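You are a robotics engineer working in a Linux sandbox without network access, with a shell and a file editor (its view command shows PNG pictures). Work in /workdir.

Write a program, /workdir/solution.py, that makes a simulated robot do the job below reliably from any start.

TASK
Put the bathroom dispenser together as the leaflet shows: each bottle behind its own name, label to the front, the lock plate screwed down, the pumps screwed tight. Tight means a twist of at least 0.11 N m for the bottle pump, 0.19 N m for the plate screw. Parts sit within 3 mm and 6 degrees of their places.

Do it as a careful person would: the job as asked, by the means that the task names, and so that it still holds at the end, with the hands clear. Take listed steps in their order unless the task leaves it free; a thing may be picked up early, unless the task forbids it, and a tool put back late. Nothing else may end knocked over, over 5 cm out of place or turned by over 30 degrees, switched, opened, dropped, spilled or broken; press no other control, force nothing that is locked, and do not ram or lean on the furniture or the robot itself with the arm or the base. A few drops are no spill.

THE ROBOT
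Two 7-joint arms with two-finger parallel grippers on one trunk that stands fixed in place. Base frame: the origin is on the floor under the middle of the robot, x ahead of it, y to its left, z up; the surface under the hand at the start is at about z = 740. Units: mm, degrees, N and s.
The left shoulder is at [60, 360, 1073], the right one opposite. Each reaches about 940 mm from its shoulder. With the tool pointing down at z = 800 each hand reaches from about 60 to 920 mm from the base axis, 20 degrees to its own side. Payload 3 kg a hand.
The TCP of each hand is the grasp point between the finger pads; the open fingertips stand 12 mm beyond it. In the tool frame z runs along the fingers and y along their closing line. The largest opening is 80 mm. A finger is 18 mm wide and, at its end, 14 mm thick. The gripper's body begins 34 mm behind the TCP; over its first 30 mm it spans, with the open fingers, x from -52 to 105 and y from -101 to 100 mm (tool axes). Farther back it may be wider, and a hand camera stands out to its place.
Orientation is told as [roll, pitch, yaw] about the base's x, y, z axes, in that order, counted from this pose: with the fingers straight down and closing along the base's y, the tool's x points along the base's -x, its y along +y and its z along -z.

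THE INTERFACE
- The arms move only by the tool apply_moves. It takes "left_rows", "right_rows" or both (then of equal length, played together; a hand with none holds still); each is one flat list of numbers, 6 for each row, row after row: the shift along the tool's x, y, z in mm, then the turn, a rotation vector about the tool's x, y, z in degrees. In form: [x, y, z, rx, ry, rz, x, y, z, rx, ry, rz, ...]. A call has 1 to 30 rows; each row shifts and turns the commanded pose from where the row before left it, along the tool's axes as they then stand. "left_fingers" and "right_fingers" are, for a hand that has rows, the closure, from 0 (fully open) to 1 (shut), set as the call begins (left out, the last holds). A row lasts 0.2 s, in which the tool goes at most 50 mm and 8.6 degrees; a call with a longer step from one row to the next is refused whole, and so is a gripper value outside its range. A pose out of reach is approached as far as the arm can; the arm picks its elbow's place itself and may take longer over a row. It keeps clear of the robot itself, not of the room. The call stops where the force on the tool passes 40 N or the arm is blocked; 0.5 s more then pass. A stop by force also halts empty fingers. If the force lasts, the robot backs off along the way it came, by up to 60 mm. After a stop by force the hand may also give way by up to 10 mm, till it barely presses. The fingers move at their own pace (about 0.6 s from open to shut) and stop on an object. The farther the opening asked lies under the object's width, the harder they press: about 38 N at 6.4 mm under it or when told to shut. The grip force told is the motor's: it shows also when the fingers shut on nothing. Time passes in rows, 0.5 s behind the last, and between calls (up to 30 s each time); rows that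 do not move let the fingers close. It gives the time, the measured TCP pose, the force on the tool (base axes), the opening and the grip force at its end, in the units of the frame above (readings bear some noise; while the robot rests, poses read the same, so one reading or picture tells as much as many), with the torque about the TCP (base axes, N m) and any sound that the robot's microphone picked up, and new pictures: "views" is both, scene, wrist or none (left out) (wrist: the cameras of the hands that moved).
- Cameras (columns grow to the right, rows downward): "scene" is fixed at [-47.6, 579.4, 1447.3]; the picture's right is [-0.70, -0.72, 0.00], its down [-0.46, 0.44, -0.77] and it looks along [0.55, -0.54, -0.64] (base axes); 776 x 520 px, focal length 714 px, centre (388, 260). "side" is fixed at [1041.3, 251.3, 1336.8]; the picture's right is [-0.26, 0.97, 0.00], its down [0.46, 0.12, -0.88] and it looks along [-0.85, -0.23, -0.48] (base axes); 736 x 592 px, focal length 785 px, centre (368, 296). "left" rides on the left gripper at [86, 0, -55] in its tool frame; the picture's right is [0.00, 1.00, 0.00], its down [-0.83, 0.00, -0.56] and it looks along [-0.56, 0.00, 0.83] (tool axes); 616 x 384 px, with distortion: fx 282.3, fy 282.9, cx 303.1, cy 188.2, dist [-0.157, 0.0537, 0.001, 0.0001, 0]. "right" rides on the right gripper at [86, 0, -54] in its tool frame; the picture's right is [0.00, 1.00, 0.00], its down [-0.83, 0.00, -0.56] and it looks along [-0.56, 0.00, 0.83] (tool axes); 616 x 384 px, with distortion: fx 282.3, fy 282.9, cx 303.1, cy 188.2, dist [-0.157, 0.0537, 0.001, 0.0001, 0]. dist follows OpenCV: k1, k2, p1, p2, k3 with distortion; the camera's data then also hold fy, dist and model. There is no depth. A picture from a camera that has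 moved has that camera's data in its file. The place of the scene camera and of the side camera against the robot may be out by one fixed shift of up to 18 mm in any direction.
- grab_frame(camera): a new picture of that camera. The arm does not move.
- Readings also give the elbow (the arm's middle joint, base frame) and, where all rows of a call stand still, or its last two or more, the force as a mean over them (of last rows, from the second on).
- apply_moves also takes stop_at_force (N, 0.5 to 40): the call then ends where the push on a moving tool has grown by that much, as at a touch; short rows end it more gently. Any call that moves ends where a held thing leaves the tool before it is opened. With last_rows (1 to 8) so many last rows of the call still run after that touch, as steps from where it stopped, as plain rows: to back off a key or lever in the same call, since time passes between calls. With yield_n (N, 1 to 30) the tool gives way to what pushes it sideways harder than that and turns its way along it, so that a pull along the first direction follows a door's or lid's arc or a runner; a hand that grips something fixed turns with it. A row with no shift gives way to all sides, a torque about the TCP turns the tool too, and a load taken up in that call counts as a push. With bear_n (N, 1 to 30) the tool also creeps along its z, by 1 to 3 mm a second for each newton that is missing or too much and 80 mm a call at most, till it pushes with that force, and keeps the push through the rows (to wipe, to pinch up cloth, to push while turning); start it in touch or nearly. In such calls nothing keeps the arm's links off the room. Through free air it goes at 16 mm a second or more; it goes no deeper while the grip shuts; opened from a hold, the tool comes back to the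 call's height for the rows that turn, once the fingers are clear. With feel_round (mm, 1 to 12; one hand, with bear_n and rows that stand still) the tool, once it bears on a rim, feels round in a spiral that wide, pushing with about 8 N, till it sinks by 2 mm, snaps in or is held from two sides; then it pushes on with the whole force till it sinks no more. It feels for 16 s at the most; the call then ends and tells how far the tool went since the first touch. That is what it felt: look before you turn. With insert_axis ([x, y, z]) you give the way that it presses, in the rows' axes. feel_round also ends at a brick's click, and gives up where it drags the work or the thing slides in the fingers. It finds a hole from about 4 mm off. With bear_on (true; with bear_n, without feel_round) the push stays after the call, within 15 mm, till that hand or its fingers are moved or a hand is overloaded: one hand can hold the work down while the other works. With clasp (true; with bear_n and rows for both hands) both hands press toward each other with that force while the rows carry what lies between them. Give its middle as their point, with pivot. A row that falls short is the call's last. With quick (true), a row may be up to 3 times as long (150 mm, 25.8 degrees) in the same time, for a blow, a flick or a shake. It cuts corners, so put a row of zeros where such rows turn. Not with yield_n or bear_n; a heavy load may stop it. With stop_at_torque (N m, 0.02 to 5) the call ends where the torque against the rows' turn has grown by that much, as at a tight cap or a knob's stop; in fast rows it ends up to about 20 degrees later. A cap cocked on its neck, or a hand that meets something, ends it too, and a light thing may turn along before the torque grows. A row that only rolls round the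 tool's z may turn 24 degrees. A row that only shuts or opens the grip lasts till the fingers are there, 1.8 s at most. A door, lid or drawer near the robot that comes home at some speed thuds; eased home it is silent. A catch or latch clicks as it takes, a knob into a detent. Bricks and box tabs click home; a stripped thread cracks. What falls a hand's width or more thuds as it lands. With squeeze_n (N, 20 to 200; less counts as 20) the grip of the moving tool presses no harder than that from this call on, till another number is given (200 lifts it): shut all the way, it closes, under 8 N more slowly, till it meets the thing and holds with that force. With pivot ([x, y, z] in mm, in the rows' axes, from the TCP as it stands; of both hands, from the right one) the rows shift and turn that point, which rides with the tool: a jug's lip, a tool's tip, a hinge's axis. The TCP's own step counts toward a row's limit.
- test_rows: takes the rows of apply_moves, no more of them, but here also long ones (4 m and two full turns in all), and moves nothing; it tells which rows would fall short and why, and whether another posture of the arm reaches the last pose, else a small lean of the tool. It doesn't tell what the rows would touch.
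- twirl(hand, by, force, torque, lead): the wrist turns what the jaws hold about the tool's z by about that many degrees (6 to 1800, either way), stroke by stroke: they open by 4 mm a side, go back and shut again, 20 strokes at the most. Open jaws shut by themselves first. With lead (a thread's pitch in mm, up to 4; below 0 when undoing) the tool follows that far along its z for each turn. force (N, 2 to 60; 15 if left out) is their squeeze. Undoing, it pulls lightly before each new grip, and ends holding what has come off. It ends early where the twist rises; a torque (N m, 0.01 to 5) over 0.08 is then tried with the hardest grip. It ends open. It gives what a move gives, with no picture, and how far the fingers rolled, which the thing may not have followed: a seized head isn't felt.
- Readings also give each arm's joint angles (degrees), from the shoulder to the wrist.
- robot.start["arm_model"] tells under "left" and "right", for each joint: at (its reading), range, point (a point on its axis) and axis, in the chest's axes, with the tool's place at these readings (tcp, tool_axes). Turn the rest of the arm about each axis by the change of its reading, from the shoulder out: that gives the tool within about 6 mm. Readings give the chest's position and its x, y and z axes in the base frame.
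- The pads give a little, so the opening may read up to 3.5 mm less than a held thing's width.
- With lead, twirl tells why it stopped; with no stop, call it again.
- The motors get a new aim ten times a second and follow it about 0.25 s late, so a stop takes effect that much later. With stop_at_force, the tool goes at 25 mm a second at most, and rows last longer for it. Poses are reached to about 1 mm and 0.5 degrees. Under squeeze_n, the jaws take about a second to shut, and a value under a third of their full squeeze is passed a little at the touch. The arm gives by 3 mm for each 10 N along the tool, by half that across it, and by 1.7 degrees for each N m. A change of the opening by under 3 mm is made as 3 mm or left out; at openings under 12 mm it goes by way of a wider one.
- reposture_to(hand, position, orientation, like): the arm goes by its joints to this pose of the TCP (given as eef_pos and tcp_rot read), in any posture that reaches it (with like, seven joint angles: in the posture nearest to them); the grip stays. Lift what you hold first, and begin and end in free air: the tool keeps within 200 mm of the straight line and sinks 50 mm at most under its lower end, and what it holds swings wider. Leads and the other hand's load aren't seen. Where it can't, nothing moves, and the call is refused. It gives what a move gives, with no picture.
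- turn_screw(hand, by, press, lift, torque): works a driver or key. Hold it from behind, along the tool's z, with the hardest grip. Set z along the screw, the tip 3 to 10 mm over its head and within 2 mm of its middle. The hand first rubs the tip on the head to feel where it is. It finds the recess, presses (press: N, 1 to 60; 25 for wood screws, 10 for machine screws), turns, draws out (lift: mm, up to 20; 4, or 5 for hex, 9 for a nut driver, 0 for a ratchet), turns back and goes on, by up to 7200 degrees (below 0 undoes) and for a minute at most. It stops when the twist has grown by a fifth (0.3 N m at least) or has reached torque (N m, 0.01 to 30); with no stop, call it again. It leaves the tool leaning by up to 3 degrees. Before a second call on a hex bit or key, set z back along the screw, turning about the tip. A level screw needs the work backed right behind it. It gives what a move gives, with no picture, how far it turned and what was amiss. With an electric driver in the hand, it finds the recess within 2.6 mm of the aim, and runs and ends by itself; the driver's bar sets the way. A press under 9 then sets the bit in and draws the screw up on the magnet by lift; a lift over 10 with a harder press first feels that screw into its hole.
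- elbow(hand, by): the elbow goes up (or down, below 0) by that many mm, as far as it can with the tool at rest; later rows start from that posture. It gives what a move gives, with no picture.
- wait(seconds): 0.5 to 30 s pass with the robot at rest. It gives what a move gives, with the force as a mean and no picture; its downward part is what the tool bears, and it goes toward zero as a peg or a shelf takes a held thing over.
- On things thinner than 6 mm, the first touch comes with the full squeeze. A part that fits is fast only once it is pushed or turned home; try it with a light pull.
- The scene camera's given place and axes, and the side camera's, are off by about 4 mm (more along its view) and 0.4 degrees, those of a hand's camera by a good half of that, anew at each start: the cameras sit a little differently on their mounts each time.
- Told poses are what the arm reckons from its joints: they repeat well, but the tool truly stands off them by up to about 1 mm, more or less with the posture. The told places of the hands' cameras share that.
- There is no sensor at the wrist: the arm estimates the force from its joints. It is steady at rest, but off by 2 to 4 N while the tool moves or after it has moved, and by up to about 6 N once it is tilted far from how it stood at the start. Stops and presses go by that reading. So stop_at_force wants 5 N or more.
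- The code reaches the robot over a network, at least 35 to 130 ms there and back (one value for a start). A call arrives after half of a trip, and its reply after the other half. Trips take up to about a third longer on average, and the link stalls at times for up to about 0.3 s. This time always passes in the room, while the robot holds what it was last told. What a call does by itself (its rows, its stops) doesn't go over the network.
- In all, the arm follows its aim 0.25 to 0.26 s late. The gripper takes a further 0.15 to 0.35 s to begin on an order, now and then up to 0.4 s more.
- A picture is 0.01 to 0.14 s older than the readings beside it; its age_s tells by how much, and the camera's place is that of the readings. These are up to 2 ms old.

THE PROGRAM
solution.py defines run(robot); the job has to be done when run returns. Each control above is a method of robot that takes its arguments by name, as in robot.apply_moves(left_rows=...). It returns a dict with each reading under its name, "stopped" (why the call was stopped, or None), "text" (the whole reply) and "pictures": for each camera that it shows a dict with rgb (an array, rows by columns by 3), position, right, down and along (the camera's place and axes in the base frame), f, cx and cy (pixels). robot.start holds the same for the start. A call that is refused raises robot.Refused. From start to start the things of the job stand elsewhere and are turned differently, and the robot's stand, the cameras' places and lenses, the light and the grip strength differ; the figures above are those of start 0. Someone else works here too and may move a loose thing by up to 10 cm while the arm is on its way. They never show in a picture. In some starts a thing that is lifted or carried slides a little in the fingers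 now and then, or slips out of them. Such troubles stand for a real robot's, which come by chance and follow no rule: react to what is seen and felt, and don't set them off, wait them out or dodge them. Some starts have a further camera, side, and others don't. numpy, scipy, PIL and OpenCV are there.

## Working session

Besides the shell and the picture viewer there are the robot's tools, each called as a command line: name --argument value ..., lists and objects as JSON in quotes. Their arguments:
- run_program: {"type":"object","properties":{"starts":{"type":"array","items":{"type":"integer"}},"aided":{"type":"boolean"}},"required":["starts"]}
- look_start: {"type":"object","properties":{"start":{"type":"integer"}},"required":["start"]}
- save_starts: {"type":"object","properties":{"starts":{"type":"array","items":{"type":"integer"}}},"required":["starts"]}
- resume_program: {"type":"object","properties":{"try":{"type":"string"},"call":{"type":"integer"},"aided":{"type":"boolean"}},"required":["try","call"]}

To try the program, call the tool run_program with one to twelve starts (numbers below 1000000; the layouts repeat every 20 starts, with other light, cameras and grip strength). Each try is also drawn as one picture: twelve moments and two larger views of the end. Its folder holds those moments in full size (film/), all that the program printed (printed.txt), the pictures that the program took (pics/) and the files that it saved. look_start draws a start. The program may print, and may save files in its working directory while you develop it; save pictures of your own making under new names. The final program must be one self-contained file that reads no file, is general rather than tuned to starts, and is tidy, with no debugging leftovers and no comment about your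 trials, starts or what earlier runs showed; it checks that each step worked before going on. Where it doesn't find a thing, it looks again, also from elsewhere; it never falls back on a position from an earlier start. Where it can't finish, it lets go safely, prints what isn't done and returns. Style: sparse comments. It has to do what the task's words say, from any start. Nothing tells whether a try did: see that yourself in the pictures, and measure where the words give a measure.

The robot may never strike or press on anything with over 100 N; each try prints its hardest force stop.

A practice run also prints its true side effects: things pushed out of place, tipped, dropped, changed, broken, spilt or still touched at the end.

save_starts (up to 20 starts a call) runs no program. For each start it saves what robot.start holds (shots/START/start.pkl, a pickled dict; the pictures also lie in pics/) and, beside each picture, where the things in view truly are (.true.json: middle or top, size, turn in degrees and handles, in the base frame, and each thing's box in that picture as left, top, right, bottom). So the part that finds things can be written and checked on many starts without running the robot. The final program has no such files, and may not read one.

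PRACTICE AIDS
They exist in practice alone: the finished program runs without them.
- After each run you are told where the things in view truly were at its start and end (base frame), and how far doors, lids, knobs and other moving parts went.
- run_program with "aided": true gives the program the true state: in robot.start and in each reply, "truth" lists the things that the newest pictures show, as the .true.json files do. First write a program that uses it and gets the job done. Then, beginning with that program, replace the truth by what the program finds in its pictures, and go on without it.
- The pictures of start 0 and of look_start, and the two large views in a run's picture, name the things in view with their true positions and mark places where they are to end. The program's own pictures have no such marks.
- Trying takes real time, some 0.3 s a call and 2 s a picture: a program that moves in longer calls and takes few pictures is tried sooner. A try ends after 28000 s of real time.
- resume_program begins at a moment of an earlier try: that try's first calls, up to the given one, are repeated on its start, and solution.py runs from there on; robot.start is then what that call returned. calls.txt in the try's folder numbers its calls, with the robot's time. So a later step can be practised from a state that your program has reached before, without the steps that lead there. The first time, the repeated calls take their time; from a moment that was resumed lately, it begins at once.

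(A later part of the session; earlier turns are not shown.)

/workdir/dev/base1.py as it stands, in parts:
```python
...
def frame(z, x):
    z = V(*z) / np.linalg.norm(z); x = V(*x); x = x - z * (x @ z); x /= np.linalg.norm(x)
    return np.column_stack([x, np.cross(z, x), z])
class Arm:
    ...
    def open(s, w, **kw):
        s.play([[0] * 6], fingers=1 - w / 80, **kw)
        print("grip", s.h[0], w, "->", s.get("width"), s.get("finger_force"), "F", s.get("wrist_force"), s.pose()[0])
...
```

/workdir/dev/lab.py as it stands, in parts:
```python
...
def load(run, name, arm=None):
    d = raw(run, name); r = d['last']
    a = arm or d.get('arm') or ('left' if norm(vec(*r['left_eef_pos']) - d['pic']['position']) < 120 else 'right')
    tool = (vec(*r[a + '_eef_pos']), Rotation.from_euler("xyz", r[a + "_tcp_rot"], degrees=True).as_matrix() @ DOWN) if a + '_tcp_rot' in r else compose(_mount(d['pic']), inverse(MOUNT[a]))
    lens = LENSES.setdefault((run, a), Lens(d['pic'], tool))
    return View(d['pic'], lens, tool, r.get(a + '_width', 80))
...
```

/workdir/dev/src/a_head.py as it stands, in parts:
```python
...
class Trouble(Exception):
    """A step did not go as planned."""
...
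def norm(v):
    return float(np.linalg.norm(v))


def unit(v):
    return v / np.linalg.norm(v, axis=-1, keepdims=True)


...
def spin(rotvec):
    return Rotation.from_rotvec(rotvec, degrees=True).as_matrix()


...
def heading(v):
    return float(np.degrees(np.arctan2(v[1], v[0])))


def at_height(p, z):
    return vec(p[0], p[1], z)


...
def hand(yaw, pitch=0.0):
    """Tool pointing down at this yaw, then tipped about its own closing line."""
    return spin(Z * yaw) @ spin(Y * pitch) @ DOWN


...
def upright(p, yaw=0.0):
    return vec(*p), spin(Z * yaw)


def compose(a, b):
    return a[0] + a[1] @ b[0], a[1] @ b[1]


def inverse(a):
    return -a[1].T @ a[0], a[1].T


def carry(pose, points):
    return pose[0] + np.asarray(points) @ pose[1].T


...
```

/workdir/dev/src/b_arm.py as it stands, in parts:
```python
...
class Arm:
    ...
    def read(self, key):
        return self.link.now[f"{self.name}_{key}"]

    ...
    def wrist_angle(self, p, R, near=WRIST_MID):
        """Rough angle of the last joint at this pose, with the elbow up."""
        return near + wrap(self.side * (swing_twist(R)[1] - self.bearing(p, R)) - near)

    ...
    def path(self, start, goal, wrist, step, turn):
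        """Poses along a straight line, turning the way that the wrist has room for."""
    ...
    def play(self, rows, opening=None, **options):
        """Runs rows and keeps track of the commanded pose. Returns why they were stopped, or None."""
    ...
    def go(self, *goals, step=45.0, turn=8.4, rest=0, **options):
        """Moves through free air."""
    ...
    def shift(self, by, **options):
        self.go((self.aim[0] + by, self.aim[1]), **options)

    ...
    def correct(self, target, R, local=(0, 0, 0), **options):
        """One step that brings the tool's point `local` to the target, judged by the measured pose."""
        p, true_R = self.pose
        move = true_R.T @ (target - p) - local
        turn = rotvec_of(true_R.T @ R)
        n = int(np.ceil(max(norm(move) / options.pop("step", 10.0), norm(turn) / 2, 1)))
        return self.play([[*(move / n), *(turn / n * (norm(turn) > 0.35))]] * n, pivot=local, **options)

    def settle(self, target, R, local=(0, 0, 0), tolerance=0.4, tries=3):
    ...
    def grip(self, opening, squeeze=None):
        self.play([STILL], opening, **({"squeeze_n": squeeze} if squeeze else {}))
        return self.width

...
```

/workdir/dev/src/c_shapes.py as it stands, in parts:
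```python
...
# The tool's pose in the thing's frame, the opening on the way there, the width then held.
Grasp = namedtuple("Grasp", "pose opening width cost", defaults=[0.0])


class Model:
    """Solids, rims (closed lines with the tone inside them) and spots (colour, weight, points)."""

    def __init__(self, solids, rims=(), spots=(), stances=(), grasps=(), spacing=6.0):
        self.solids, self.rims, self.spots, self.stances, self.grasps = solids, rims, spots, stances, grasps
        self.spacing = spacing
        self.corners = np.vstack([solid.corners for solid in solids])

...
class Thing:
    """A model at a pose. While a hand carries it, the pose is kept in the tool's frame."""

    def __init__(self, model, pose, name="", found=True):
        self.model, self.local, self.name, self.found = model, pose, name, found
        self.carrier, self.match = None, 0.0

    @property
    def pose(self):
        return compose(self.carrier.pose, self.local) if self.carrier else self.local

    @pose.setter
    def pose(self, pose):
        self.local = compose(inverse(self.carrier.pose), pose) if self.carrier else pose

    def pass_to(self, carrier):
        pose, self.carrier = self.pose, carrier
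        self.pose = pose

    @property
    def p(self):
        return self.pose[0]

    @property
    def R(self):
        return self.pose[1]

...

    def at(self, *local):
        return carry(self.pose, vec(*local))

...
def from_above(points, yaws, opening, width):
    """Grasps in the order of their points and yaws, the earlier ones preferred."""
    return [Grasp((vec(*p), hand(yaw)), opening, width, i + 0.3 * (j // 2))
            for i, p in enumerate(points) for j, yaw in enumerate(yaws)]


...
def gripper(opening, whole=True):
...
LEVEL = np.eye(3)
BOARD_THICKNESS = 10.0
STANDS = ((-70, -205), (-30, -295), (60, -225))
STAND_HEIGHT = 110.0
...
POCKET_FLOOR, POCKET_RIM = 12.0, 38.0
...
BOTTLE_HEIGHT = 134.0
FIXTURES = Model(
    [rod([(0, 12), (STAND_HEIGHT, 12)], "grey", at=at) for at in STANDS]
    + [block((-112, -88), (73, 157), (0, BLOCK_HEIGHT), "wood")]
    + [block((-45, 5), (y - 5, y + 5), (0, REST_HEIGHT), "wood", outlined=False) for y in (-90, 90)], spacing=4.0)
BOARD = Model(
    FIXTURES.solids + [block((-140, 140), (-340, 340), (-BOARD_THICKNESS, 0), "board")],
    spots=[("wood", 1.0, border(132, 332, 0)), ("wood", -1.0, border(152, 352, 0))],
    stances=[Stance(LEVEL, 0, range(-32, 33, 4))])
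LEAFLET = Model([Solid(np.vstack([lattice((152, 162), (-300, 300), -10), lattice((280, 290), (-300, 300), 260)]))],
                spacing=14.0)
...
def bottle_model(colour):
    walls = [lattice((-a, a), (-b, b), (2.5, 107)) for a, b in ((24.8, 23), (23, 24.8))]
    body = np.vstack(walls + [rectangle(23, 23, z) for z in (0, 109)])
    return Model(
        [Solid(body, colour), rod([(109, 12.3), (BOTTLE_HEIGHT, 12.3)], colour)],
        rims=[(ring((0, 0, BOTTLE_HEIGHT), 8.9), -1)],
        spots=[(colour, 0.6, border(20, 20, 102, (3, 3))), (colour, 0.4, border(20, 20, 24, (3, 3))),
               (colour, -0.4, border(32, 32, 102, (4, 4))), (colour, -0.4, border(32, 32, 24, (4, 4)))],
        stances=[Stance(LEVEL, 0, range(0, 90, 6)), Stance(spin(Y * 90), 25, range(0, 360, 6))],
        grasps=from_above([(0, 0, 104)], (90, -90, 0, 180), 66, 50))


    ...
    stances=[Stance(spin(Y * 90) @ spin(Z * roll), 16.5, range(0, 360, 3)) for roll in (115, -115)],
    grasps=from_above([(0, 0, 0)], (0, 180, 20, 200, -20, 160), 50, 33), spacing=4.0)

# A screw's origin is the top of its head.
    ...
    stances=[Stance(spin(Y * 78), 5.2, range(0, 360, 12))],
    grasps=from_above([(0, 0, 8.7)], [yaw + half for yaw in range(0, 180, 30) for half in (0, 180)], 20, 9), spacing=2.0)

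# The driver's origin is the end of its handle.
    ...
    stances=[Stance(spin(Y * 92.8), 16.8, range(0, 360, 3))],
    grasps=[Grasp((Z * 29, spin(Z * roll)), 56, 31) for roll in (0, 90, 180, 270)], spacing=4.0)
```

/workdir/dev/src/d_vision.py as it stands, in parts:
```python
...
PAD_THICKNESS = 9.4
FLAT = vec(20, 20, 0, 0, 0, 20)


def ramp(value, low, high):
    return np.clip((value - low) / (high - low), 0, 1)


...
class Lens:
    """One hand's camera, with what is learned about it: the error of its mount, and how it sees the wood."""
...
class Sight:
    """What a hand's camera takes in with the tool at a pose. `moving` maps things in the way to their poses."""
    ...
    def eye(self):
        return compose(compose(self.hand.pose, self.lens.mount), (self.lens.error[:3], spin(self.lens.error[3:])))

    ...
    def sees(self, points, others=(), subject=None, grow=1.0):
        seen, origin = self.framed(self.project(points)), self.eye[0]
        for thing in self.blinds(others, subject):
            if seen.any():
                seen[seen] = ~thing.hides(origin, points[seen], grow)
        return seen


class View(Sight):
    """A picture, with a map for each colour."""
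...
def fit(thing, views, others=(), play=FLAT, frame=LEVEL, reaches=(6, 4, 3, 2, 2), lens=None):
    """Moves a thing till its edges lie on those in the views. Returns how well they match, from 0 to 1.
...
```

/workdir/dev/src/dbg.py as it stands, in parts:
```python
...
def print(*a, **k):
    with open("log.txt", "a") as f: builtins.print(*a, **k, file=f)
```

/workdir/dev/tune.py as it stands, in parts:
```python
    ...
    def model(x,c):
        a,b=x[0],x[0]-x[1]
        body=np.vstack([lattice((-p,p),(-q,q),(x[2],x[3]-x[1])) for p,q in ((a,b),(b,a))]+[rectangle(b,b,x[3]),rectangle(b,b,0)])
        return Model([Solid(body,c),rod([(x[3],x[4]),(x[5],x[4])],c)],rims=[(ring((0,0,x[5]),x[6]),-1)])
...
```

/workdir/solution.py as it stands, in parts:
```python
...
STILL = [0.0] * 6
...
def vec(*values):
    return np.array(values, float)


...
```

```bash
cd /workdir; cat dev/e8.py; python3 -c "
import json
for t in json.load(open('shots/0/pics/000_scene.true.json')): print(t)
" | cut -c1-330; cat runs/016_start6/printed.txt | head -50 | cut -c1-220
```

```text
def run(robot):
    b = Bot(robot); L, R = b.L, b.R
    b.extra = lambda: [print("   >>", l) for l in b.last["text"].split("\n") if not l.startswith(("time", "left_", "right_", "chest", "left joints", "right joints", "stops so far"))]
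    tip = V(-1.8, 0.0, 176)
    def tp():
        p, Rm = R.pose(); return p + Rm @ tip
    def raw(rows, **kw):
        b.last = robot.apply_moves(right_rows=[float(v) for r in rows for v in r], **kw); b.extra(); return b.last["stopped"]
    def aim(T, Rr, tol=0.35, n=4):
        for i in range(n):
            p, Rm = R.pose(); e = T - tp()
            rv = Rot.from_matrix(Rm.T @ Rr).as_rotvec(degrees=True)
            if np.linalg.norm(e[:2]) < tol and abs(e[2]) < 1.2: break
            if np.linalg.norm(rv) < 0.7: rv = rv * 0
            raw([list(Rm.T @ e) + list(rv)], pivot=list(tip))
            print("     aim", (T - tp()).round(2).tolist(), R.get("tcp_rot"))
    S = V(559, -72, 886)
    Rr = ori(0, 0, 190)
    R.play(R.rows(S + V(0, 0, 8) - Rr @ tip, Rr) + [[0] * 6])
    for k in range(12):
        aim(S + V(0, 0, 3), Rr)
        raw([[0] * 6] * 4, bear_n=8); print("down", tp(), R.get("wrist_force"), R.get("torque"))
        step = 20 if k < 6 else 8
        try:
            st = raw([[0, 0, 0, 0, 0, step]] * (240 // step), pivot=list(tip), bear_n=8, stop_at_torque=0.25)
        except robot.Refused as e:
            print("refused", e); st = raw([[0, 0, 0, 0, 0, 8]] * 30, pivot=list(tip), bear_n=8, stop_at_torque=0.25)
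        print(k, "turned", tp(), R.get("wrist_force"), R.get("torque"), R.get("tcp_rot"), b.last["time"])
        print([(t["centre"], t["yaw"], t["tilt"]) for t in b.T("plate screw", False)[1:] + b.T("holder", False)])
        if st: break
        S[2] = tp()[2] + 2
        raw([[0, 0, -10, 0, 0, 0]] + [[0] * 6]); print("   up", tp())
        raw([[0, 0, 0, 0, 0, -24]] * 10 + [[0] * 6], pivot=list(tip)); print("   back", tp(), R.get("tcp_rot"))
    for j in range(6):
        raw([[0] * 6] * 3); print("rest", tp(), R.get("wrist_force"), R.get("torque"), R.get("tcp_rot"))
        st = raw([[0, 0, 0, 0, 0, 2]] * 2, pivot=list(tip), bear_n=10)
        print([(t["centre"], t["yaw"], t["tilt"]) for t in b.T("plate screw", False)[1:] + b.T("holder", False)])
time_s
things
 l [ 378.9  428.9 1079.5] [-0.1, -0.5, -0.2] F [-0.6, -1.6, -0.6] Tz -0.07 w 19.9 q [-10 -42  -2 155  -1  66 -11] t 126.2
 r [ 407.2 -155.2  920.3] [-0.2, 0.1, 0.3] F [-0.6, 0.9, -1.2] Tz 0.01 w 70.3 q [  1 -11  31 155   9  35  24] t 130.5
 r [ 407.6 -154.9  862.9] [0.3, 0.0, -0.2] F [0.0, 2.4, -1.7] Tz 0.0 w 32.5 q [ -2   1  32 156   0  24  31] t 137.3
 r [ 560.6   49.6 1030. ] [0.1, -0.1, 179.7] F [-0.4, 0.4, -0.4] Tz -0.17 w 32.5 q [  12   22   32   99  -13   63 -132] t 144.2
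   >> stopped in row 18 (right hand): the force on the tool changed by as much as was asked; the commanded pose now lies on the row's line, as far along as the tool got
in r [561.5  50.  905. ] [0.0, -0.1, -179.9] F [-0.8, 0.5, -0.6] Tz 0.05 w 32.5 q [  14   32   28  104  -19   49 -129] t 152.2
[([568.0, 50.0, 866.0], 90.0, 0), ([561.0, 50.0, 811.0], -91.0, 0)]
0 0 r [561.7  49.6 904.2] [-0.1, 0.0, 119.9] F [-2.6, 0.0, 3.6] Tz 0.02 w 32.5 q [ 23  30  18 104 -12  48 -73] t 154.0
       [([565.0, 45.0, 865.0], 30.0, 0), ([561.0, 50.0, 811.0], -91.0, 0)]
0 1 r [561.7  49.8 903.7] [-0.1, 0.1, 59.9] F [-1.6, 0.0, 4.6] Tz -0.02 w 32.5 q [ 32  29   8 104  -6  47 -17] t 156.2
       [([558.0, 45.0, 865.0], -30.0, 0), ([561.0, 50.0, 811.0], -91.0, 0)]
0 2 r [561.8  49.9 903.3] [-0.3, -0.1, 0.0] F [-1.8, -0.1, 4.1] Tz 0.09 w 32.5 q [ 41  28  -2 104   1  47  39] t 158.3
       [([555.0, 50.0, 864.0], -90.0, 0), ([561.0, 50.0, 811.0], -91.0, 0)]
1 0 r [561.5  50.7 903.1] [0.3, 0.2, 120.2] F [-1.5, -0.1, 4.4] Tz 0.04 w 32.2 q [ 21  30  20 104 -14  49 -72] t 167.3
       [([558.0, 57.0, 864.0], -150.0, 0), ([561.0, 50.0, 811.0], -91.0, 0)]
1 1 r [561.5  50.8 902.6] [0.0, 0.0, 60.0] F [-1.4, -0.5, 3.8] Tz -0.12 w 32.2 q [ 30  29  11 104  -7  47 -16] t 169.1
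       [([565.0, 57.0, 863.0], 150.0, 0), ([561.0, 50.0, 811.0], -91.0, 0)]
1 2 r [561.6  50.4 902.1] [0.0, -0.2, 0.0] F [-0.5, 0.6, 3.6] Tz 0.02 w 32.2 q [ 39  28   0 105  -1  47  40] t 171.7
       [([568.0, 51.0, 863.0], 90.0, 0), ([561.0, 50.0, 811.0], -91.0, 0)]
2 0 r [562.   50.3 901.6] [0.1, 0.3, 119.9] F [-2.2, 0.5, 4.6] Tz 0.1 w 32.2 q [ 19  31  22 104 -15  48 -71] t 181.2
       [([565.0, 45.0, 862.0], 30.0, 0), ([561.0, 50.0, 811.0], -91.0, 0)]
2 1 r [561.9  50.4 901.1] [0.0, 0.2, 60.1] F [-1.8, -0.8, 4.1] Tz 0.06 w 32.2 q [ 28  29  12 104  -8  47 -16] t 182.9
       [([558.0, 45.0, 862.0], -29.0, 0), ([561.0, 50.0, 811.0], -91.0, 0)]
2 2 r [561.7  50.6 900.6] [-0.2, -0.2, 0.0] F [-2.0, 0.0, 4.1] Tz 0.04 w 32.2 q [ 38  29   2 104  -2  47  40] t 184.7
       [([555.0, 51.0, 861.0], -89.0, 0), ([561.0, 50.0, 811.0], -91.0, 0)]
3 0 r [561.4  50.6 899.6] [0.3, 0.0, 119.8] F [-1.9, 0.1, 3.4] Tz 0.08 w 32.2 q [ 18  31  24 104 -16  48 -70] t 193.5
       [([558.0, 56.0, 861.0], -150.0, 0), ([561.0, 50.0, 811.0], -91.0, 0)]
3 1 r [561.4  50.4 899.1] [0.1, -0.1, 59.8] F [-0.7, 0.3, 3.1] Tz -0.02 w 32.2 q [ 27  30  13 105  -9  47 -15] t 195.3
       [([564.0, 56.0, 860.0], 150.0, 0), ([561.0, 50.0, 811.0], -91.0, 0)]
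3 2 r [561.6  50.2 898.5] [0.0, -0.1, 0.1] F [0.2, -0.1, 5.7] Tz 0.09 w 32.2 q [ 36  29   3 105  -2  46  40] t 197.8
       [([568.0, 51.0, 860.0], 91.0, 0), ([561.0, 50.0, 811.0], -91.0, 0)]
   >> stopped in row 2 (right hand): the torque grew by the amount asked; the commanded pose is now the measured one
4 0 r [560.9  49.9 898.2] [0.0, -0.1, 176.0] F [-0.2, 1.0, -0.1] Tz -0.05 w 31.5 q [   8   34   34  104  -24   50 -122] t 205.4
       [([568.0, 51.0, 860.0], 99.0, 0), ([561.0, 50.0, 811.0], -91.0, 0)]
more r [560.8  49.9 898.2] [0.0, -0.1, 170.4] F [-0.3, 0.2, -1.4] Tz -0.01 w 31.5 q [   9   34   33  104  -24   50 -116] t 206.9
       [([568.0, 51.0, 860.0], 93.0, 0), ([561.0, 50.0, 811.0], -91.0, 0)]
more r [560.9  49.9 898.2] [0.0, 0.0, 165.2] F [0.0, 0.2, -1.6] Tz 0.54 w 31.5 q [  10   33   32  104  -23   49 -112] t 208.5
       [([568.0, 50.0, 860.0], 90.0, 0), ([561.0, 50.0, 811.0], -91.0, 0)]
more r [560.6  50.  898.2] [0.1, 0.0, 159.4] F [-0.2, 1.6, -1.7] Tz 0.56 w 31.8 q [  11   33   32  104  -22   49 -106] t 210.0
       [([568.0, 50.0, 860.0], 90.0, 0), ([561.0, 50.0, 811.0], -91.0, 0)]
more r [560.8  50.  898.1] [0.1, -0.1, 153.1] F [0.2, 1.8, -2.0] Tz 0.51 w 31.8 q [  12   33   30  104  -21   49 -100] t 211.6
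       [([568.0, 50.0, 860.0], 90.0, 0), ([561.0, 50.0, 811.0], -91.0, 0)]
more r [560.7  50.1 898.1] [0.1, -0.1, 147.0] F [-1.2, 1.2, -1.5] Tz 0.45 w 31.8 q [ 13  32  29 104 -20  49 -95] t 213.1
       [([568.0, 50.0, 860.0], 90.0, 0), ([561.0, 50.0, 811.0], -91.0, 0)]
more r [560.7  50.1 898.1] [0.1, -0.1, 141.0] F [-1.0, 0.3, -1.3] Tz 0.36 w 31.8 q [ 14  32  28 104 -20  49 -89] t 214.6
       [([568.0, 50.0, 860.0], 90.0, 0), ([561.0, 50.0, 811.0], -91.0, 0)]
 r [ 448.  -244.   919.7] [-0.1, 0.0, 0.0] F [-0.7, 0.3, -1.1] Tz -0.09 w 70.0 q [ -6 -10  23 154   6  34  12] t 221.9
 r [ 447.7 -245.3  863.9] [-0.1, 0.0, 0.0] F [0.8, 0.9, -2.0] Tz 0.13 w 32.2 q [ -7   0  24 156  -1  24  17] t 228.5
 r [ 561.9  120.9 1029.6] [-0.4, 0.2, 179.7] F [0.6, 0.9, -1.9] Tz 0.16 w 32.2 q [  17   32   34   85  -19   68 -126] t 235.4
   >> stopped in row 18 (right hand): the force on the tool changed by as much as was asked; the commanded pose now lies on the row's line, as far along as the tool got
```

```bash
cd /workdir; python3 -c "
import json,pickle
for t in json.load(open('shots/0/pics/000_scene.true.json'))['things']: print({k:v for k,v in t.items() if k!='box'})
print(pickle.load(open('shots/0/start.pkl','rb'))['arm_model']['left']['range'])
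for s in range(20):
    T=json.load(open(f'shots/{s}/pics/000_scene.true.json'))['things']
    b=[t for t in T if 'board' in t['name']][0]['centre']
    print(s,[(t['name'][:9],round(t['centre'][0]-b[0]),round(t['centre'][1]-b[1]),round((t['yaw']+90+180)%360-180)) for t in T if 'leaflet' in t['name'] or 'dispenser bottle' in t['name']])
" | cut -c1-250
```

```text
{'name': 'shampoo dispenser bottle', 'centre': [353.0, 350.0, 817.0], 'size': [50.0, 50.0, 134.0], 'yaw': -90.0, 'tilt': 0, 'foot_top_z': [750.0, 884.0]}
{'name': 'shower gel dispenser bottle', 'centre': [498.0, 340.0, 817.0], 'size': [50.0, 50.0, 134.0], 'yaw': -90.0, 'tilt': 0, 'foot_top_z': [750.0, 884.0]}
{'name': 'lotion dispenser bottle', 'centre': [431.0, 248.0, 817.0], 'size': [50.0, 50.0, 134.0], 'yaw': 115.0, 'tilt': 0, 'foot_top_z': [750.0, 884.0]}
{'name': 'lock plate', 'centre': [408.0, 50.0, 764.0], 'size': [268.0, 44.0, 5.0], 'yaw': -90.0, 'tilt': 0, 'foot_top_z': [762.0, 767.0]}
{'name': 'bottle pump', 'centre': [351.0, -155.0, 823.0], 'size': [33.0, 46.0, 137.0], 'yaw': -90.0, 'tilt': 0, 'foot_top_z': [755.0, 892.0]}
{'name': 'bottle pump', 'centre': [391.0, -191.0, 764.0], 'size': [33.0, 46.0, 137.0], 'yaw': 63.0, 'tilt': 90, 'foot_top_z': [739.0, 788.0]}
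{'name': 'bottle pump', 'centre': [501.0, -145.0, 765.0], 'size': [33.0, 46.0, 137.0], 'yaw': -65.0, 'tilt': 90, 'foot_top_z': [744.0, 786.0]}
{'name': 'plate screw', 'centre': [328.0, 195.0, 762.0], 'size': [9.0, 9.0, 16.0], 'yaw': -90.0, 'tilt': 0, 'foot_top_z': [754.0, 770.0]}
{'name': 'plate screw', 'centre': [328.0, 135.0, 762.0], 'size': [9.0, 9.0, 16.0], 'yaw': -90.0, 'tilt': 0, 'foot_top_z': [754.0, 770.0]}
{'name': 'dispenser leaflet', 'centre': [690.0, 59.0, 873.0], 'size': [420.0, 193.0, 265.0], 'yaw': -90.0, 'tilt': 0, 'foot_top_z': [740.0, 1005.0]}
{'name': 'dispenser holder', 'centre': [513.0, 50.0, 811.0], 'size': [272.0, 84.0, 122.0], 'yaw': -90.0, 'tilt': 0, 'foot_top_z': [750.0, 872.0]}
{'name': 'dispenser job board', 'centre': [428.0, 50.0, 800.0], 'size': [680.0, 280.0, 120.0], 'yaw': -90.0, 'tilt': 0, 'foot_top_z': [740.0, 860.0]}
{'name': 'cross screwdriver', 'centre': [328.0, -10.0, 765.0], 'size': [204.0, 34.0, 31.0], 'yaw': -90.0, 'tilt': 0, 'foot_top_z': [750.0, 781.0], 'handles': [[328.0, 46.0, 765.0]]}
[[-164.0, 164.0], [-99.0, 99.0], [-164.0, 164.0], [6.0, 174.0], [-164.0, 164.0], [-33.0, 179.0], [-209.0, 119.0]]
0 [('shampoo d', -75, 300, 0), ('shower ge', 70, 290, 0), ('lotion di', 3, 198, -155), ('dispenser', 262, 9, 0)]
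1 [('shampoo d', -75, 300, 0), ('shower ge', 70, 290, 0), ('lotion di', 3, 223, -168), ('dispenser', 257, 0, 0)]
2 [('shampoo d', -75, 300, 0), ('shower ge', 56, 310, -135), ('lotion di', -23, 197, 20), ('dispenser', 257, 0, 0)]Traceback (most recent call last):
  File "<string>", line 7, in <module>
    b=[t for t in T if 'board' in t['name']][0]['centre']
      ~~~~~~~~~~~~~~~~~~~~~~~~~~~~~~~~~~~~~~^^^
IndexError: list index out of range
```

```bash
cd /workdir; python3 -c "
import json,pickle,glob
for s in range(20):
    T={}
    for f in glob.glob(f'shots/{s}/pics/*.true.json'):
        for t in json.load(open(f))['things']: T[t['name']]=t
    T=list(T.values())
    b=[t for t in T if 'holder' in t['name']]
    if not b: print(s,'-'); continue
    b=b[0]['centre']; b=(b[0]-85,b[1])
    print(s,b,[(t['name'][:3],round(t['centre'][0]-b[0]),round(t['centre'][1]-b[1]),round((t['yaw']+90+180)%360-180),t['tilt']) for t in T if 'leaflet' in t['name'] or 'dispenser bottle' in t['name'] or 'driver' in t['name']])
" | cut -c1-250
```

```text
0 (428.0, 50.0) [('sha', -75, 300, 0, 0), ('sho', 70, 290, 0, 0), ('lot', 3, 198, -155, 0), ('dis', 262, 9, 0, 0), ('cro', -100, -60, 0, 0)]
1 (428.0, -100.0) [('sha', -75, 300, 0, 0), ('sho', 70, 290, 0, 0), ('lot', 3, 223, -168, 0), ('dis', 257, 0, 0, 0)]
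2 (378.0, -100.0) [('sha', -75, 300, 0, 0), ('sho', 56, 310, -135, 0), ('lot', -23, 197, 20, 0), ('dis', 257, 0, 0, 0), ('cro', -100, -60, 0, 0)]
3 (378.0, -50.0) [('sha', -84, 262, 83, 0), ('sho', 76, 233, 55, 0), ('lot', -10, 205, 0, 0), ('dis', 262, 3, 0, 0)]
4 (378.0, 0.0) [('sha', -75, 300, 0, 0), ('sho', 77, 308, -22, 0), ('lot', -22, 224, -107, 0), ('dis', 262, -24, -1, 0)]
5 (478.0, 0.0) [('sha', -92, 278, 25, 0), ('sho', 70, 290, 0, 0), ('lot', -10, 205, 0, 0), ('dis', 260, 17, -1, 0), ('cro', -100, -60, 0, 0)]
6 (478.0, 50.0) [('sha', -75, 300, 0, 0), ('sho', 70, 290, 0, 0), ('lot', -10, 205, 0, 0), ('dis', 254, -42, 0, 0), ('cro', -100, -60, 0, 0)]
7 (428.0, -100.0) [('sha', -75, 300, 0, 0), ('sho', 70, 290, 0, 0), ('lot', -10, 205, 0, 0), ('dis', 256, 18, -1, 0)]
8 (478.0, -50.0) [('sha', -75, 300, 0, 0), ('sho', 70, 290, 0, 0), ('lot', -10, 205, 0, 0), ('dis', 257, 0, 0, 0), ('cro', -100, -60, 0, 0)]
9 (528.0, -100.0) [('sha', -79, 275, 172, 0), ('sho', 70, 290, 0, 0), ('lot', -10, 205, 0, 0), ('cro', -100, -60, 0, 0), ('dis', 257, 0, 0, 0)]
10 (428.0, -50.0) [('sha', -62, 316, -73, 0), ('sho', 70, 290, 0, 0), ('lot', -28, 208, 64, 0), ('dis', 257, 0, 0, 0)]
11 (478.0, -100.0) [('sha', -71, 284, 127, 0), ('sho', 90, 306, -34, 0), ('lot', -10, 205, 0, 0), ('dis', 261, -8, 0, 0), ('cro', -100, -60, 0, 0)]
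12 (428.0, -100.0) [('sha', -75, 300, 0, 0), ('sho', 70, 290, 0, 0), ('lot', -1, 187, -46, 0), ('dis', 257, -12, 0, 0), ('cro', -100, -60, 0, 0)]
13 (478.0, -100.0) [('sha', -64, 283, 141, 0), ('sho', 70, 290, 0, 0), ('lot', 4, 183, -143, 0), ('cro', -100, -60, 0, 0), ('dis', 258, -29, -2, 0)]
14 (478.0, -150.0) [('sha', -75, 300, 0, 0), ('sho', 70, 290, 0, 0), ('lot', -20, 193, -123, 0), ('dis', 259, 7, 0, 0), ('cro', -100, -60, 0, 0)]
15 (478.0, 0.0) [('sha', -75, 300, 0, 0), ('sho', 61, 271, -177, 0), ('lot', -10, 205, 0, 0), ('dis', 261, -82, 0, 0), ('cro', -100, -60, 0, 0)]
16 (478.0, -50.0) [('sha', -75, 300, 0, 0), ('sho', 81, 297, 142, 0), ('lot', -10, 205, 0, 0), ('dis', 258, 0, -1, 0), ('cro', -100, -60, 0, 0)]
17 (578.0, 0.0) [('sha', -75, 300, 0, 0), ('sho', 83, 290, -159, 0), ('lot', -10, 205, 0, 0), ('cro', -100, -60, 0, 0), ('dis', 260, -4, -1, 0)]
18 (528.0, -150.0) [('sha', -75, 300, 0, 0), ('sho', 70, 290, 0, 0), ('lot', -10, 205, 0, 0), ('cro', -100, -60, 0, 0)]
19 (528.0, -150.0) [('sha', -75, 300, 0, 0), ('sho', 70, 290, 0, 0), ('lot', 1, 217, -45, 0), ('cro', -100, -60, 0, 0), ('dis', 265, -10, 0, 0)]
```

```bash
cd /workdir; python3 - <<'EOF'
import re
p='dev/src/c_shapes.py'; s=open(p).read()
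s=s.replace('''Grasp = namedtuple("Grasp", "pose opening width cost", defaults=[0.0])
''','''Grasp = namedtuple("Grasp", "pose opening width cost", defaults=[0.0])
# A grasp across a lying thing: where along its axis, and how high over the board.
Side = namedtuple("Side", "station height opening width")
''')
s=s.replace('''    def __init__(self, solids, rims=(), spots=(), stances=(), grasps=(), spacing=6.0):
        self.solids, self.rims, self.spots, self.stances, self.grasps = solids, rims, spots, stances, grasps
        self.spacing = spacing
''','''    def __init__(self, solids, rims=(), spots=(), stances=(), grasps=(), sides=(), squeeze=40, spacing=6.0):
        self.solids, self.rims, self.spots, self.stances = solids, rims, spots, stances
        self.grasps, self.sides, self.squeeze, self.spacing = grasps, sides, squeeze, spacing
''')
s=s.replace('''    """A model at a pose. While a hand carries it, the pose is kept in the tool's frame."""''','''    """A model at a pose. The pose is kept in the frame of the hand or thing that carries it, if any."""''')
s=s.replace('''    @property
    def p(self):
        return self.pose[0]
''','''    @property
    def held(self):
        return isinstance(self.carrier, Arm)

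    def rides_on(self, other):
        return isinstance(self.carrier, Thing) and (self.carrier is other or self.carrier.rides_on(other))

    @property
    def p(self):
        return self.pose[0]
''')
s=s.replace('''    def at(self, *local):
''','''    @property
    def corners(self):
        return carry(self.pose, self.model.corners)

    @property
    def marks(self):
        """A few points all over it."""
        cloud = self.model.cloud
        return carry(self.pose, cloud[np.linspace(0, len(cloud) - 1, 40).astype(int)])

    def at(self, *local):
''')
s=s.replace('''        grasps=from_above([(0, 0, 104)], (90, -90, 0, 180), 66, 50))''','''        grasps=from_above([(0, 0, 104)], (90, -90, 0, 180), 66, 50), sides=[Side(z, 25, 66, 50) for z in (55, 40, 25)])''')
s=s.replace('''    grasps=from_above([(0, 0, 0)], (0, 180, 20, 200, -20, 160), 50, 33), spacing=4.0)''','''    grasps=from_above([(0, 0, 0)], (0, 180, 20, 200, -20, 160), 50, 33),
    sides=[Side(-32, 15, 28, 14.5), Side(-55, 14, 20, 5.5), Side(-75, 14, 20, 5.5)], squeeze=30, spacing=4.0)''')
s=s.replace('''for half in (0, 180)], 20, 9), spacing=2.0)''','''for half in (0, 180)], 20, 9),
    sides=[Side(3.5, 12.6, 20, 9)], squeeze=30, spacing=2.0)''')
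s=s.replace('''for roll in (0, 90, 180, 270)], spacing=4.0)''','''for roll in (0, 90, 180, 270)],
    sides=[Side(z, 14.5, 50, 27) for z in (92, 76)], squeeze=60, spacing=4.0)''')
open(p,'w').write(s)
EOF
cat > dev/src/e_hands.py <<'EOF'


# ---------------------------------------------------------------- hands in the scene

class Scene:
    """The things on the board, as last seen."""

    def __init__(self):
        self.floor = TABLE_HEIGHT + BOARD_THICKNESS
        self.board = Thing(BOARD, upright((470, 0, self.floor)), "board", False)
        self.things = []
        self.fixtures = self.add(FIXTURES, "stands", self.board)
        self.leaflet = self.add(LEAFLET, "leaflet", self.board)

    def add(self, model, name, carrier=None):
        thing = Thing(model, upright((0, 0, 0)), name, False)
        thing.carrier = carrier
        self.things.append(thing)
        return thing

    def resting(self, *but):
        return [thing for thing in self.things if thing.found and not thing.held and thing not in but]

    @property
    def ceiling(self):
        tops = [thing.corners[:, 2].max() for thing in self.resting(self.leaflet)]
        return max([self.floor + POCKET_FLOOR + BOTTLE_HEIGHT, *tops]) + 22

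    def obstacles(self, *but):
        return Obstacles(self.resting(*but), self.floor)

    def grasps(self, thing):
        if not thing.lies:
            return thing.model.grasps
        back, yaw = inverse(thing.pose), heading(thing.R[:, 2])
        return [Grasp(compose(back, (at_height(thing.at(0, 0, side.station), self.floor + side.height), hand(yaw + half))),
                      side.opening, side.width, i) for i, side in enumerate(thing.model.sides) for half in (0, 180)]

    def refit(self, thing, views):
        """Fits a thing in the ways that it can have moved where it is."""
        if thing.held:
            return fit(thing, views, self.resting(), IN_HAND, thing.carrier.pose[1])
        if thing.lies:
            return fit(thing, views, self.resting(), LYING, spin(Z * heading(thing.R[:, 2])))
        return fit(thing, views, self.resting())


class Obstacles:
    FAR = 30.0

    def __init__(self, things, floor):
        self.cloud = np.vstack([np.zeros((0, 3))] + [carry(thing.pose, thing.model.cloud) for thing in things])
        self.floor = floor

    def clearance(self, model, pose):
        """The gap round a model at a pose. The bare board counts as 5 mm lower, since its height is well known."""
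        local = carry(inverse(pose), self.cloud)
        gap = min(self.FAR, carry(pose, model.corners)[:, 2].min() - self.floor + 5)
        for solid in model.solids:
            near = np.all((local > solid.corners.min(0) - gap) & (local < solid.corners.max(0) + gap), axis=1)
            gap = solid.distance(local[near]).min(initial=gap)
            if gap < 0:
                break
        return gap


class Hand(Arm):
    """An arm with its camera and its load, which keeps clear of the scene."""

    def __init__(self, link, name, scene):
        super().__init__(link, name)
        self.scene, self.other = scene, None
        self.lens = Lens(link.now["pictures"][name], self.pose)
        self.load, self.grasp = None, None

    @property
    def body(self):
        return Thing(gripper(round(self.width)), self.pose)

    def parts(self, tool):
        """The hand and its load with the tool at a pose."""
        load = [Thing(self.load.model, compose(tool, self.load.local))] if self.load else []
        return [Thing(gripper(round(self.width)), tool), *load]

    def above(self, pose, extra=0.0):
        """The pose, raised till hand and load are over everything on the board."""
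        lowest = min(part.corners[:, 2].min() for part in self.parts(pose))
        return pose[0] + Z * max(0, self.scene.ceiling + extra - lowest), pose[1]

    def reach(self, pose, opening=None):
        """Up, across and down to a pose. The way across rises where it nears the leaflet."""
        leaflet = Obstacles([self.scene.leaflet] * self.scene.leaflet.found, self.scene.floor)
        for extra in range(0, 161, 20):
            start, goal = self.above(self.aim, extra), self.above(pose, extra)
            way = self.path(start, goal, self.read("joint angles")[6], 40, 20)[0]
            parts = [part for tool in way for part in self.parts(tool)]
            if all(part.corners[:, 2].min() > self.scene.ceiling - 8 and leaflet.clearance(part.model, part.pose) > 8
                   for part in parts):
                break
        goals = [start] * (norm(start[0] - self.aim[0]) > 2) + [goal] + [pose] * (norm(goal[0] - pose[0]) > 0.1)
        if opening is not None and abs(opening - self.width) > 3:
            self.go(*goals[:1])
            self.go(*goals[1:] or goals, opening=opening)
        else:
            self.go(*goals)
        self.feel_load()

    def park(self):
        """Makes room for the other hand. A load stays over the board."""
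        if self.load:
            spot = self.scene.board.at(-30, self.side * 250, 0)
            pose = self.above((spot, self.aim[1]))
        else:
            pose = vec(400, self.side * 470, 1090), hand(0)
        if norm(pose[0] - self.aim[0]) > 15:
            self.reach(pose, None if self.load else 80)

    def ease(self, poses, opening, obstacles):
        """What it costs to come down to each pose with this opening; infinite where that can't be done."""
        tops = [(at_height(p, max(p[2] + 30, self.scene.ceiling + 110)), R) for p, R in poses]
        rooms = self.room(poses + tops).reshape(2, -1).min(0)
        costs = []
        for (p, R), room in zip(poses, rooms):
            gap = Obstacles.FAR if room > 3 else 0
            for height in (0, 15, 35, 70):
                if gap > 2:
                    gap = min(gap, obstacles.clearance(gripper(round(opening)), (p + Z * height, R)))
            far = max(0, -self.side * p[1]) / 300
            costs.append(far + 3 * ramp(-room, -20, -3) + 3 * ramp(-gap, -8, -2) if gap > 2 else np.inf)
        return np.array(costs)

    # looking

    def in_the_way(self, tool):
        moving = {self.other.body: self.other.pose}
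        if self.other.load:
            moving[self.other.load] = self.other.load.pose
        if self.load:
            moving[self.load] = compose(tool, self.load.local)
        return moving

    def view(self):
        self.play([STILL], views="wrist")
        return View(self.link.now["pictures"][self.name], self.lens, self.pose, self.width, self.in_the_way(self.pose))

    def viewpoint(self, at, distance, yaw, pitch=0.0):
        R = hand(yaw, pitch)
        ray = R @ spin(Y * -25) @ Z
        p = at - ray * distance - R @ self.lens.mount[0]
        return p + ray * (self.above((p, R))[0][2] - p[2]) / ray[2], R

    def look_at(self, points, subject=None, unlike=(), facing=None, distances=(200, 290)):
        """A view of the points, from the nearest place that shows most of them from a new side."""
        centre, others = points.mean(0), self.scene.resting()
        poses = [self.viewpoint(centre, distance, yaw, pitch)
                 for distance in distances for yaw in range(0, 360, 30) for pitch in (0, 18, -14)]
        leaflet = Obstacles([self.scene.leaflet] * self.scene.leaflet.found, self.scene.floor)
        here, wrist = self.aim[0], self.read("joint angles")[6]
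        options = []
        for pose, room in zip(poses, self.room(poses)):
            if room > 8:
                sight = Sight(self.lens, pose, self.width, self.in_the_way(pose))
                side = unit(sight.eye[0] - centre)
                cost = norm(pose[0] - here) / 3000 + abs(self.wrist_angle(*pose) - wrist) / 2000
                cost += norm(sight.eye[0] - centre) / 1000 + ramp(-room, -20, -8) / 5
                cost += max([ramp(side @ unit(view.eye[0] - centre), 0.7, 1) / 2 for view in unlike], default=0)
                cost += 0 if facing is None else ramp(-side @ facing, -0.55, -0.2)
                options.append((cost, sight))
        best, chosen = np.inf, None
        for cost, sight in sorted(options, key=lambda option: option[0]):
            if cost < best and all(leaflet.clearance(part.model, part.pose) > 20 for part in self.parts(sight.hand.pose)):
                cost += 1 - sight.sees(points, others, subject).mean()
                if cost < best:
                    best, chosen = cost, sight.hand.pose
        if chosen is None:
            raise Trouble(f"the {self.name} hand can't look there")
        self.reach(chosen)
        return self.view()

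    def check(self, thing, view=None):
        """Refines a thing's pose from where the hand is, if it shows from there."""
        view = view or self.view()
        if view.sees(thing.marks, self.scene.resting(), thing).mean() < 0.3:
            return
        before = thing.pose
        if self.scene.refit(thing, [view]) < GOOD_MATCH:
            thing.pose = before
            raise Trouble(f"the {thing.name} is not where it was")

    # handling

    def feel_load(self):
        if self.load and self.width < 0.5 * self.grasp.width:
            name = self.load.name
            self.lose()
            raise Trouble(f"the {name} slipped out of the fingers")

    def lose(self):
        self.load.pass_to(None)
        self.load.found, self.load = False, None

    def sink(self, p, R, force=10.0):
        """Moves gently to a pose. Returns whether it touched something on the way."""
        return bool(self.correct(p, R, step=5.0, stop_at_force=force))

    def close_on(self, thing, grasp):
        wanted = compose(thing.pose, grasp.pose)[0]
        off = self.pose[1].T @ (wanted - self.pose[0])
        width = self.grip(0, thing.model.squeeze)
        if not grasp.width - 4.5 < width < grasp.width + 2:
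            self.grip(grasp.opening)
            raise Trouble(f"the {thing.name} was not gripped well")
        p, R = inverse(grasp.pose)
        thing.carrier, thing.local = self, (p + off * (1, 0, 1), R)
        self.load, self.grasp = thing, grasp

    def pick(self, thing, grasp):
        self.reach(self.above(compose(thing.pose, grasp.pose)), grasp.opening)
        self.check(thing)
        p, R = compose(thing.pose, grasp.pose)
        drop = Z * (thing.corners[:, 2].max() + 24 - p[2])
        self.go((p + drop, R))
        self.check(thing)
        p, R = compose(thing.pose, grasp.pose)
        self.settle(p + drop, R)
        if self.sink(p, R) and self.pose[0][2] > p[2] + 1.5:
            raise Trouble(f"the fingers met something on their way to the {thing.name}")
        self.settle(p, R)
        self.close_on(thing, grasp)
        self.go((p + Z * 20, R), step=8.0)
        self.go(self.above(self.aim), step=30.0)
        self.feel_load()

    def holding_at(self, pose):
        """The tool's pose that puts the load at this pose."""
        return compose(pose, inverse(self.load.local))

    def hover(self, target, height, watch=None):
        """Brings the load over its target, looking at the load and at what it is to go on."""
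        self.reach(self.above(self.holding_at(target())))
        for _ in range(2):
            view = self.view()
            self.check(self.load, view)
            if watch:
                self.check(watch, view)
            p, R = self.holding_at(target())
            self.go((p + Z * height, R), step=30.0)
        self.settle(target()[0] + Z * height, R, self.load.local[0])

    def lower(self, pose, force=8.0):
        """Lowers the load till it rests. Returns how far it stays above the pose."""
        p, R = self.holding_at(pose)
        if not self.sink(p + Z * 4, R, force):
            self.correct(p - Z * 3, R, step=1.5, stop_at_force=force)
        self.feel_load()
        return self.load.p[2] - pose[0][2]

    def release(self, onto=None):
        load, self.load = self.load, None
        load.pass_to(onto)
        self.grip(self.grasp.opening)
        self.shift(Z * 20, step=8.0)
        self.go(self.above(self.aim))
EOF
python3 - <<'EOF'
p='/workdir/dev/src/d_vision.py'; s=open(p).read()
s=s.replace('''FLAT = vec(20, 20, 0, 0, 0, 20)
''','''GOOD_MATCH = 0.45
# How far a thing may be off its expected pose: three shifts, three turns.
FLAT = vec(20, 20, 0, 0, 0, 20)
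LYING = vec(20, 20, 1, 10, 2, 20)
IN_HAND = vec(3, 0.2, 3, 0.2, 4, 0.3)
''')
open(p,'w').write(s)
p='/workdir/dev/src/c_shapes.py'; s=open(p).read()
s=s.replace('''BOARD_THICKNESS = 10.0
''','''TABLE_HEIGHT, BOARD_THICKNESS = 740.0, 10.0
''')
open(p,'w').write(s)
EOF
```

```text
(no output)
```

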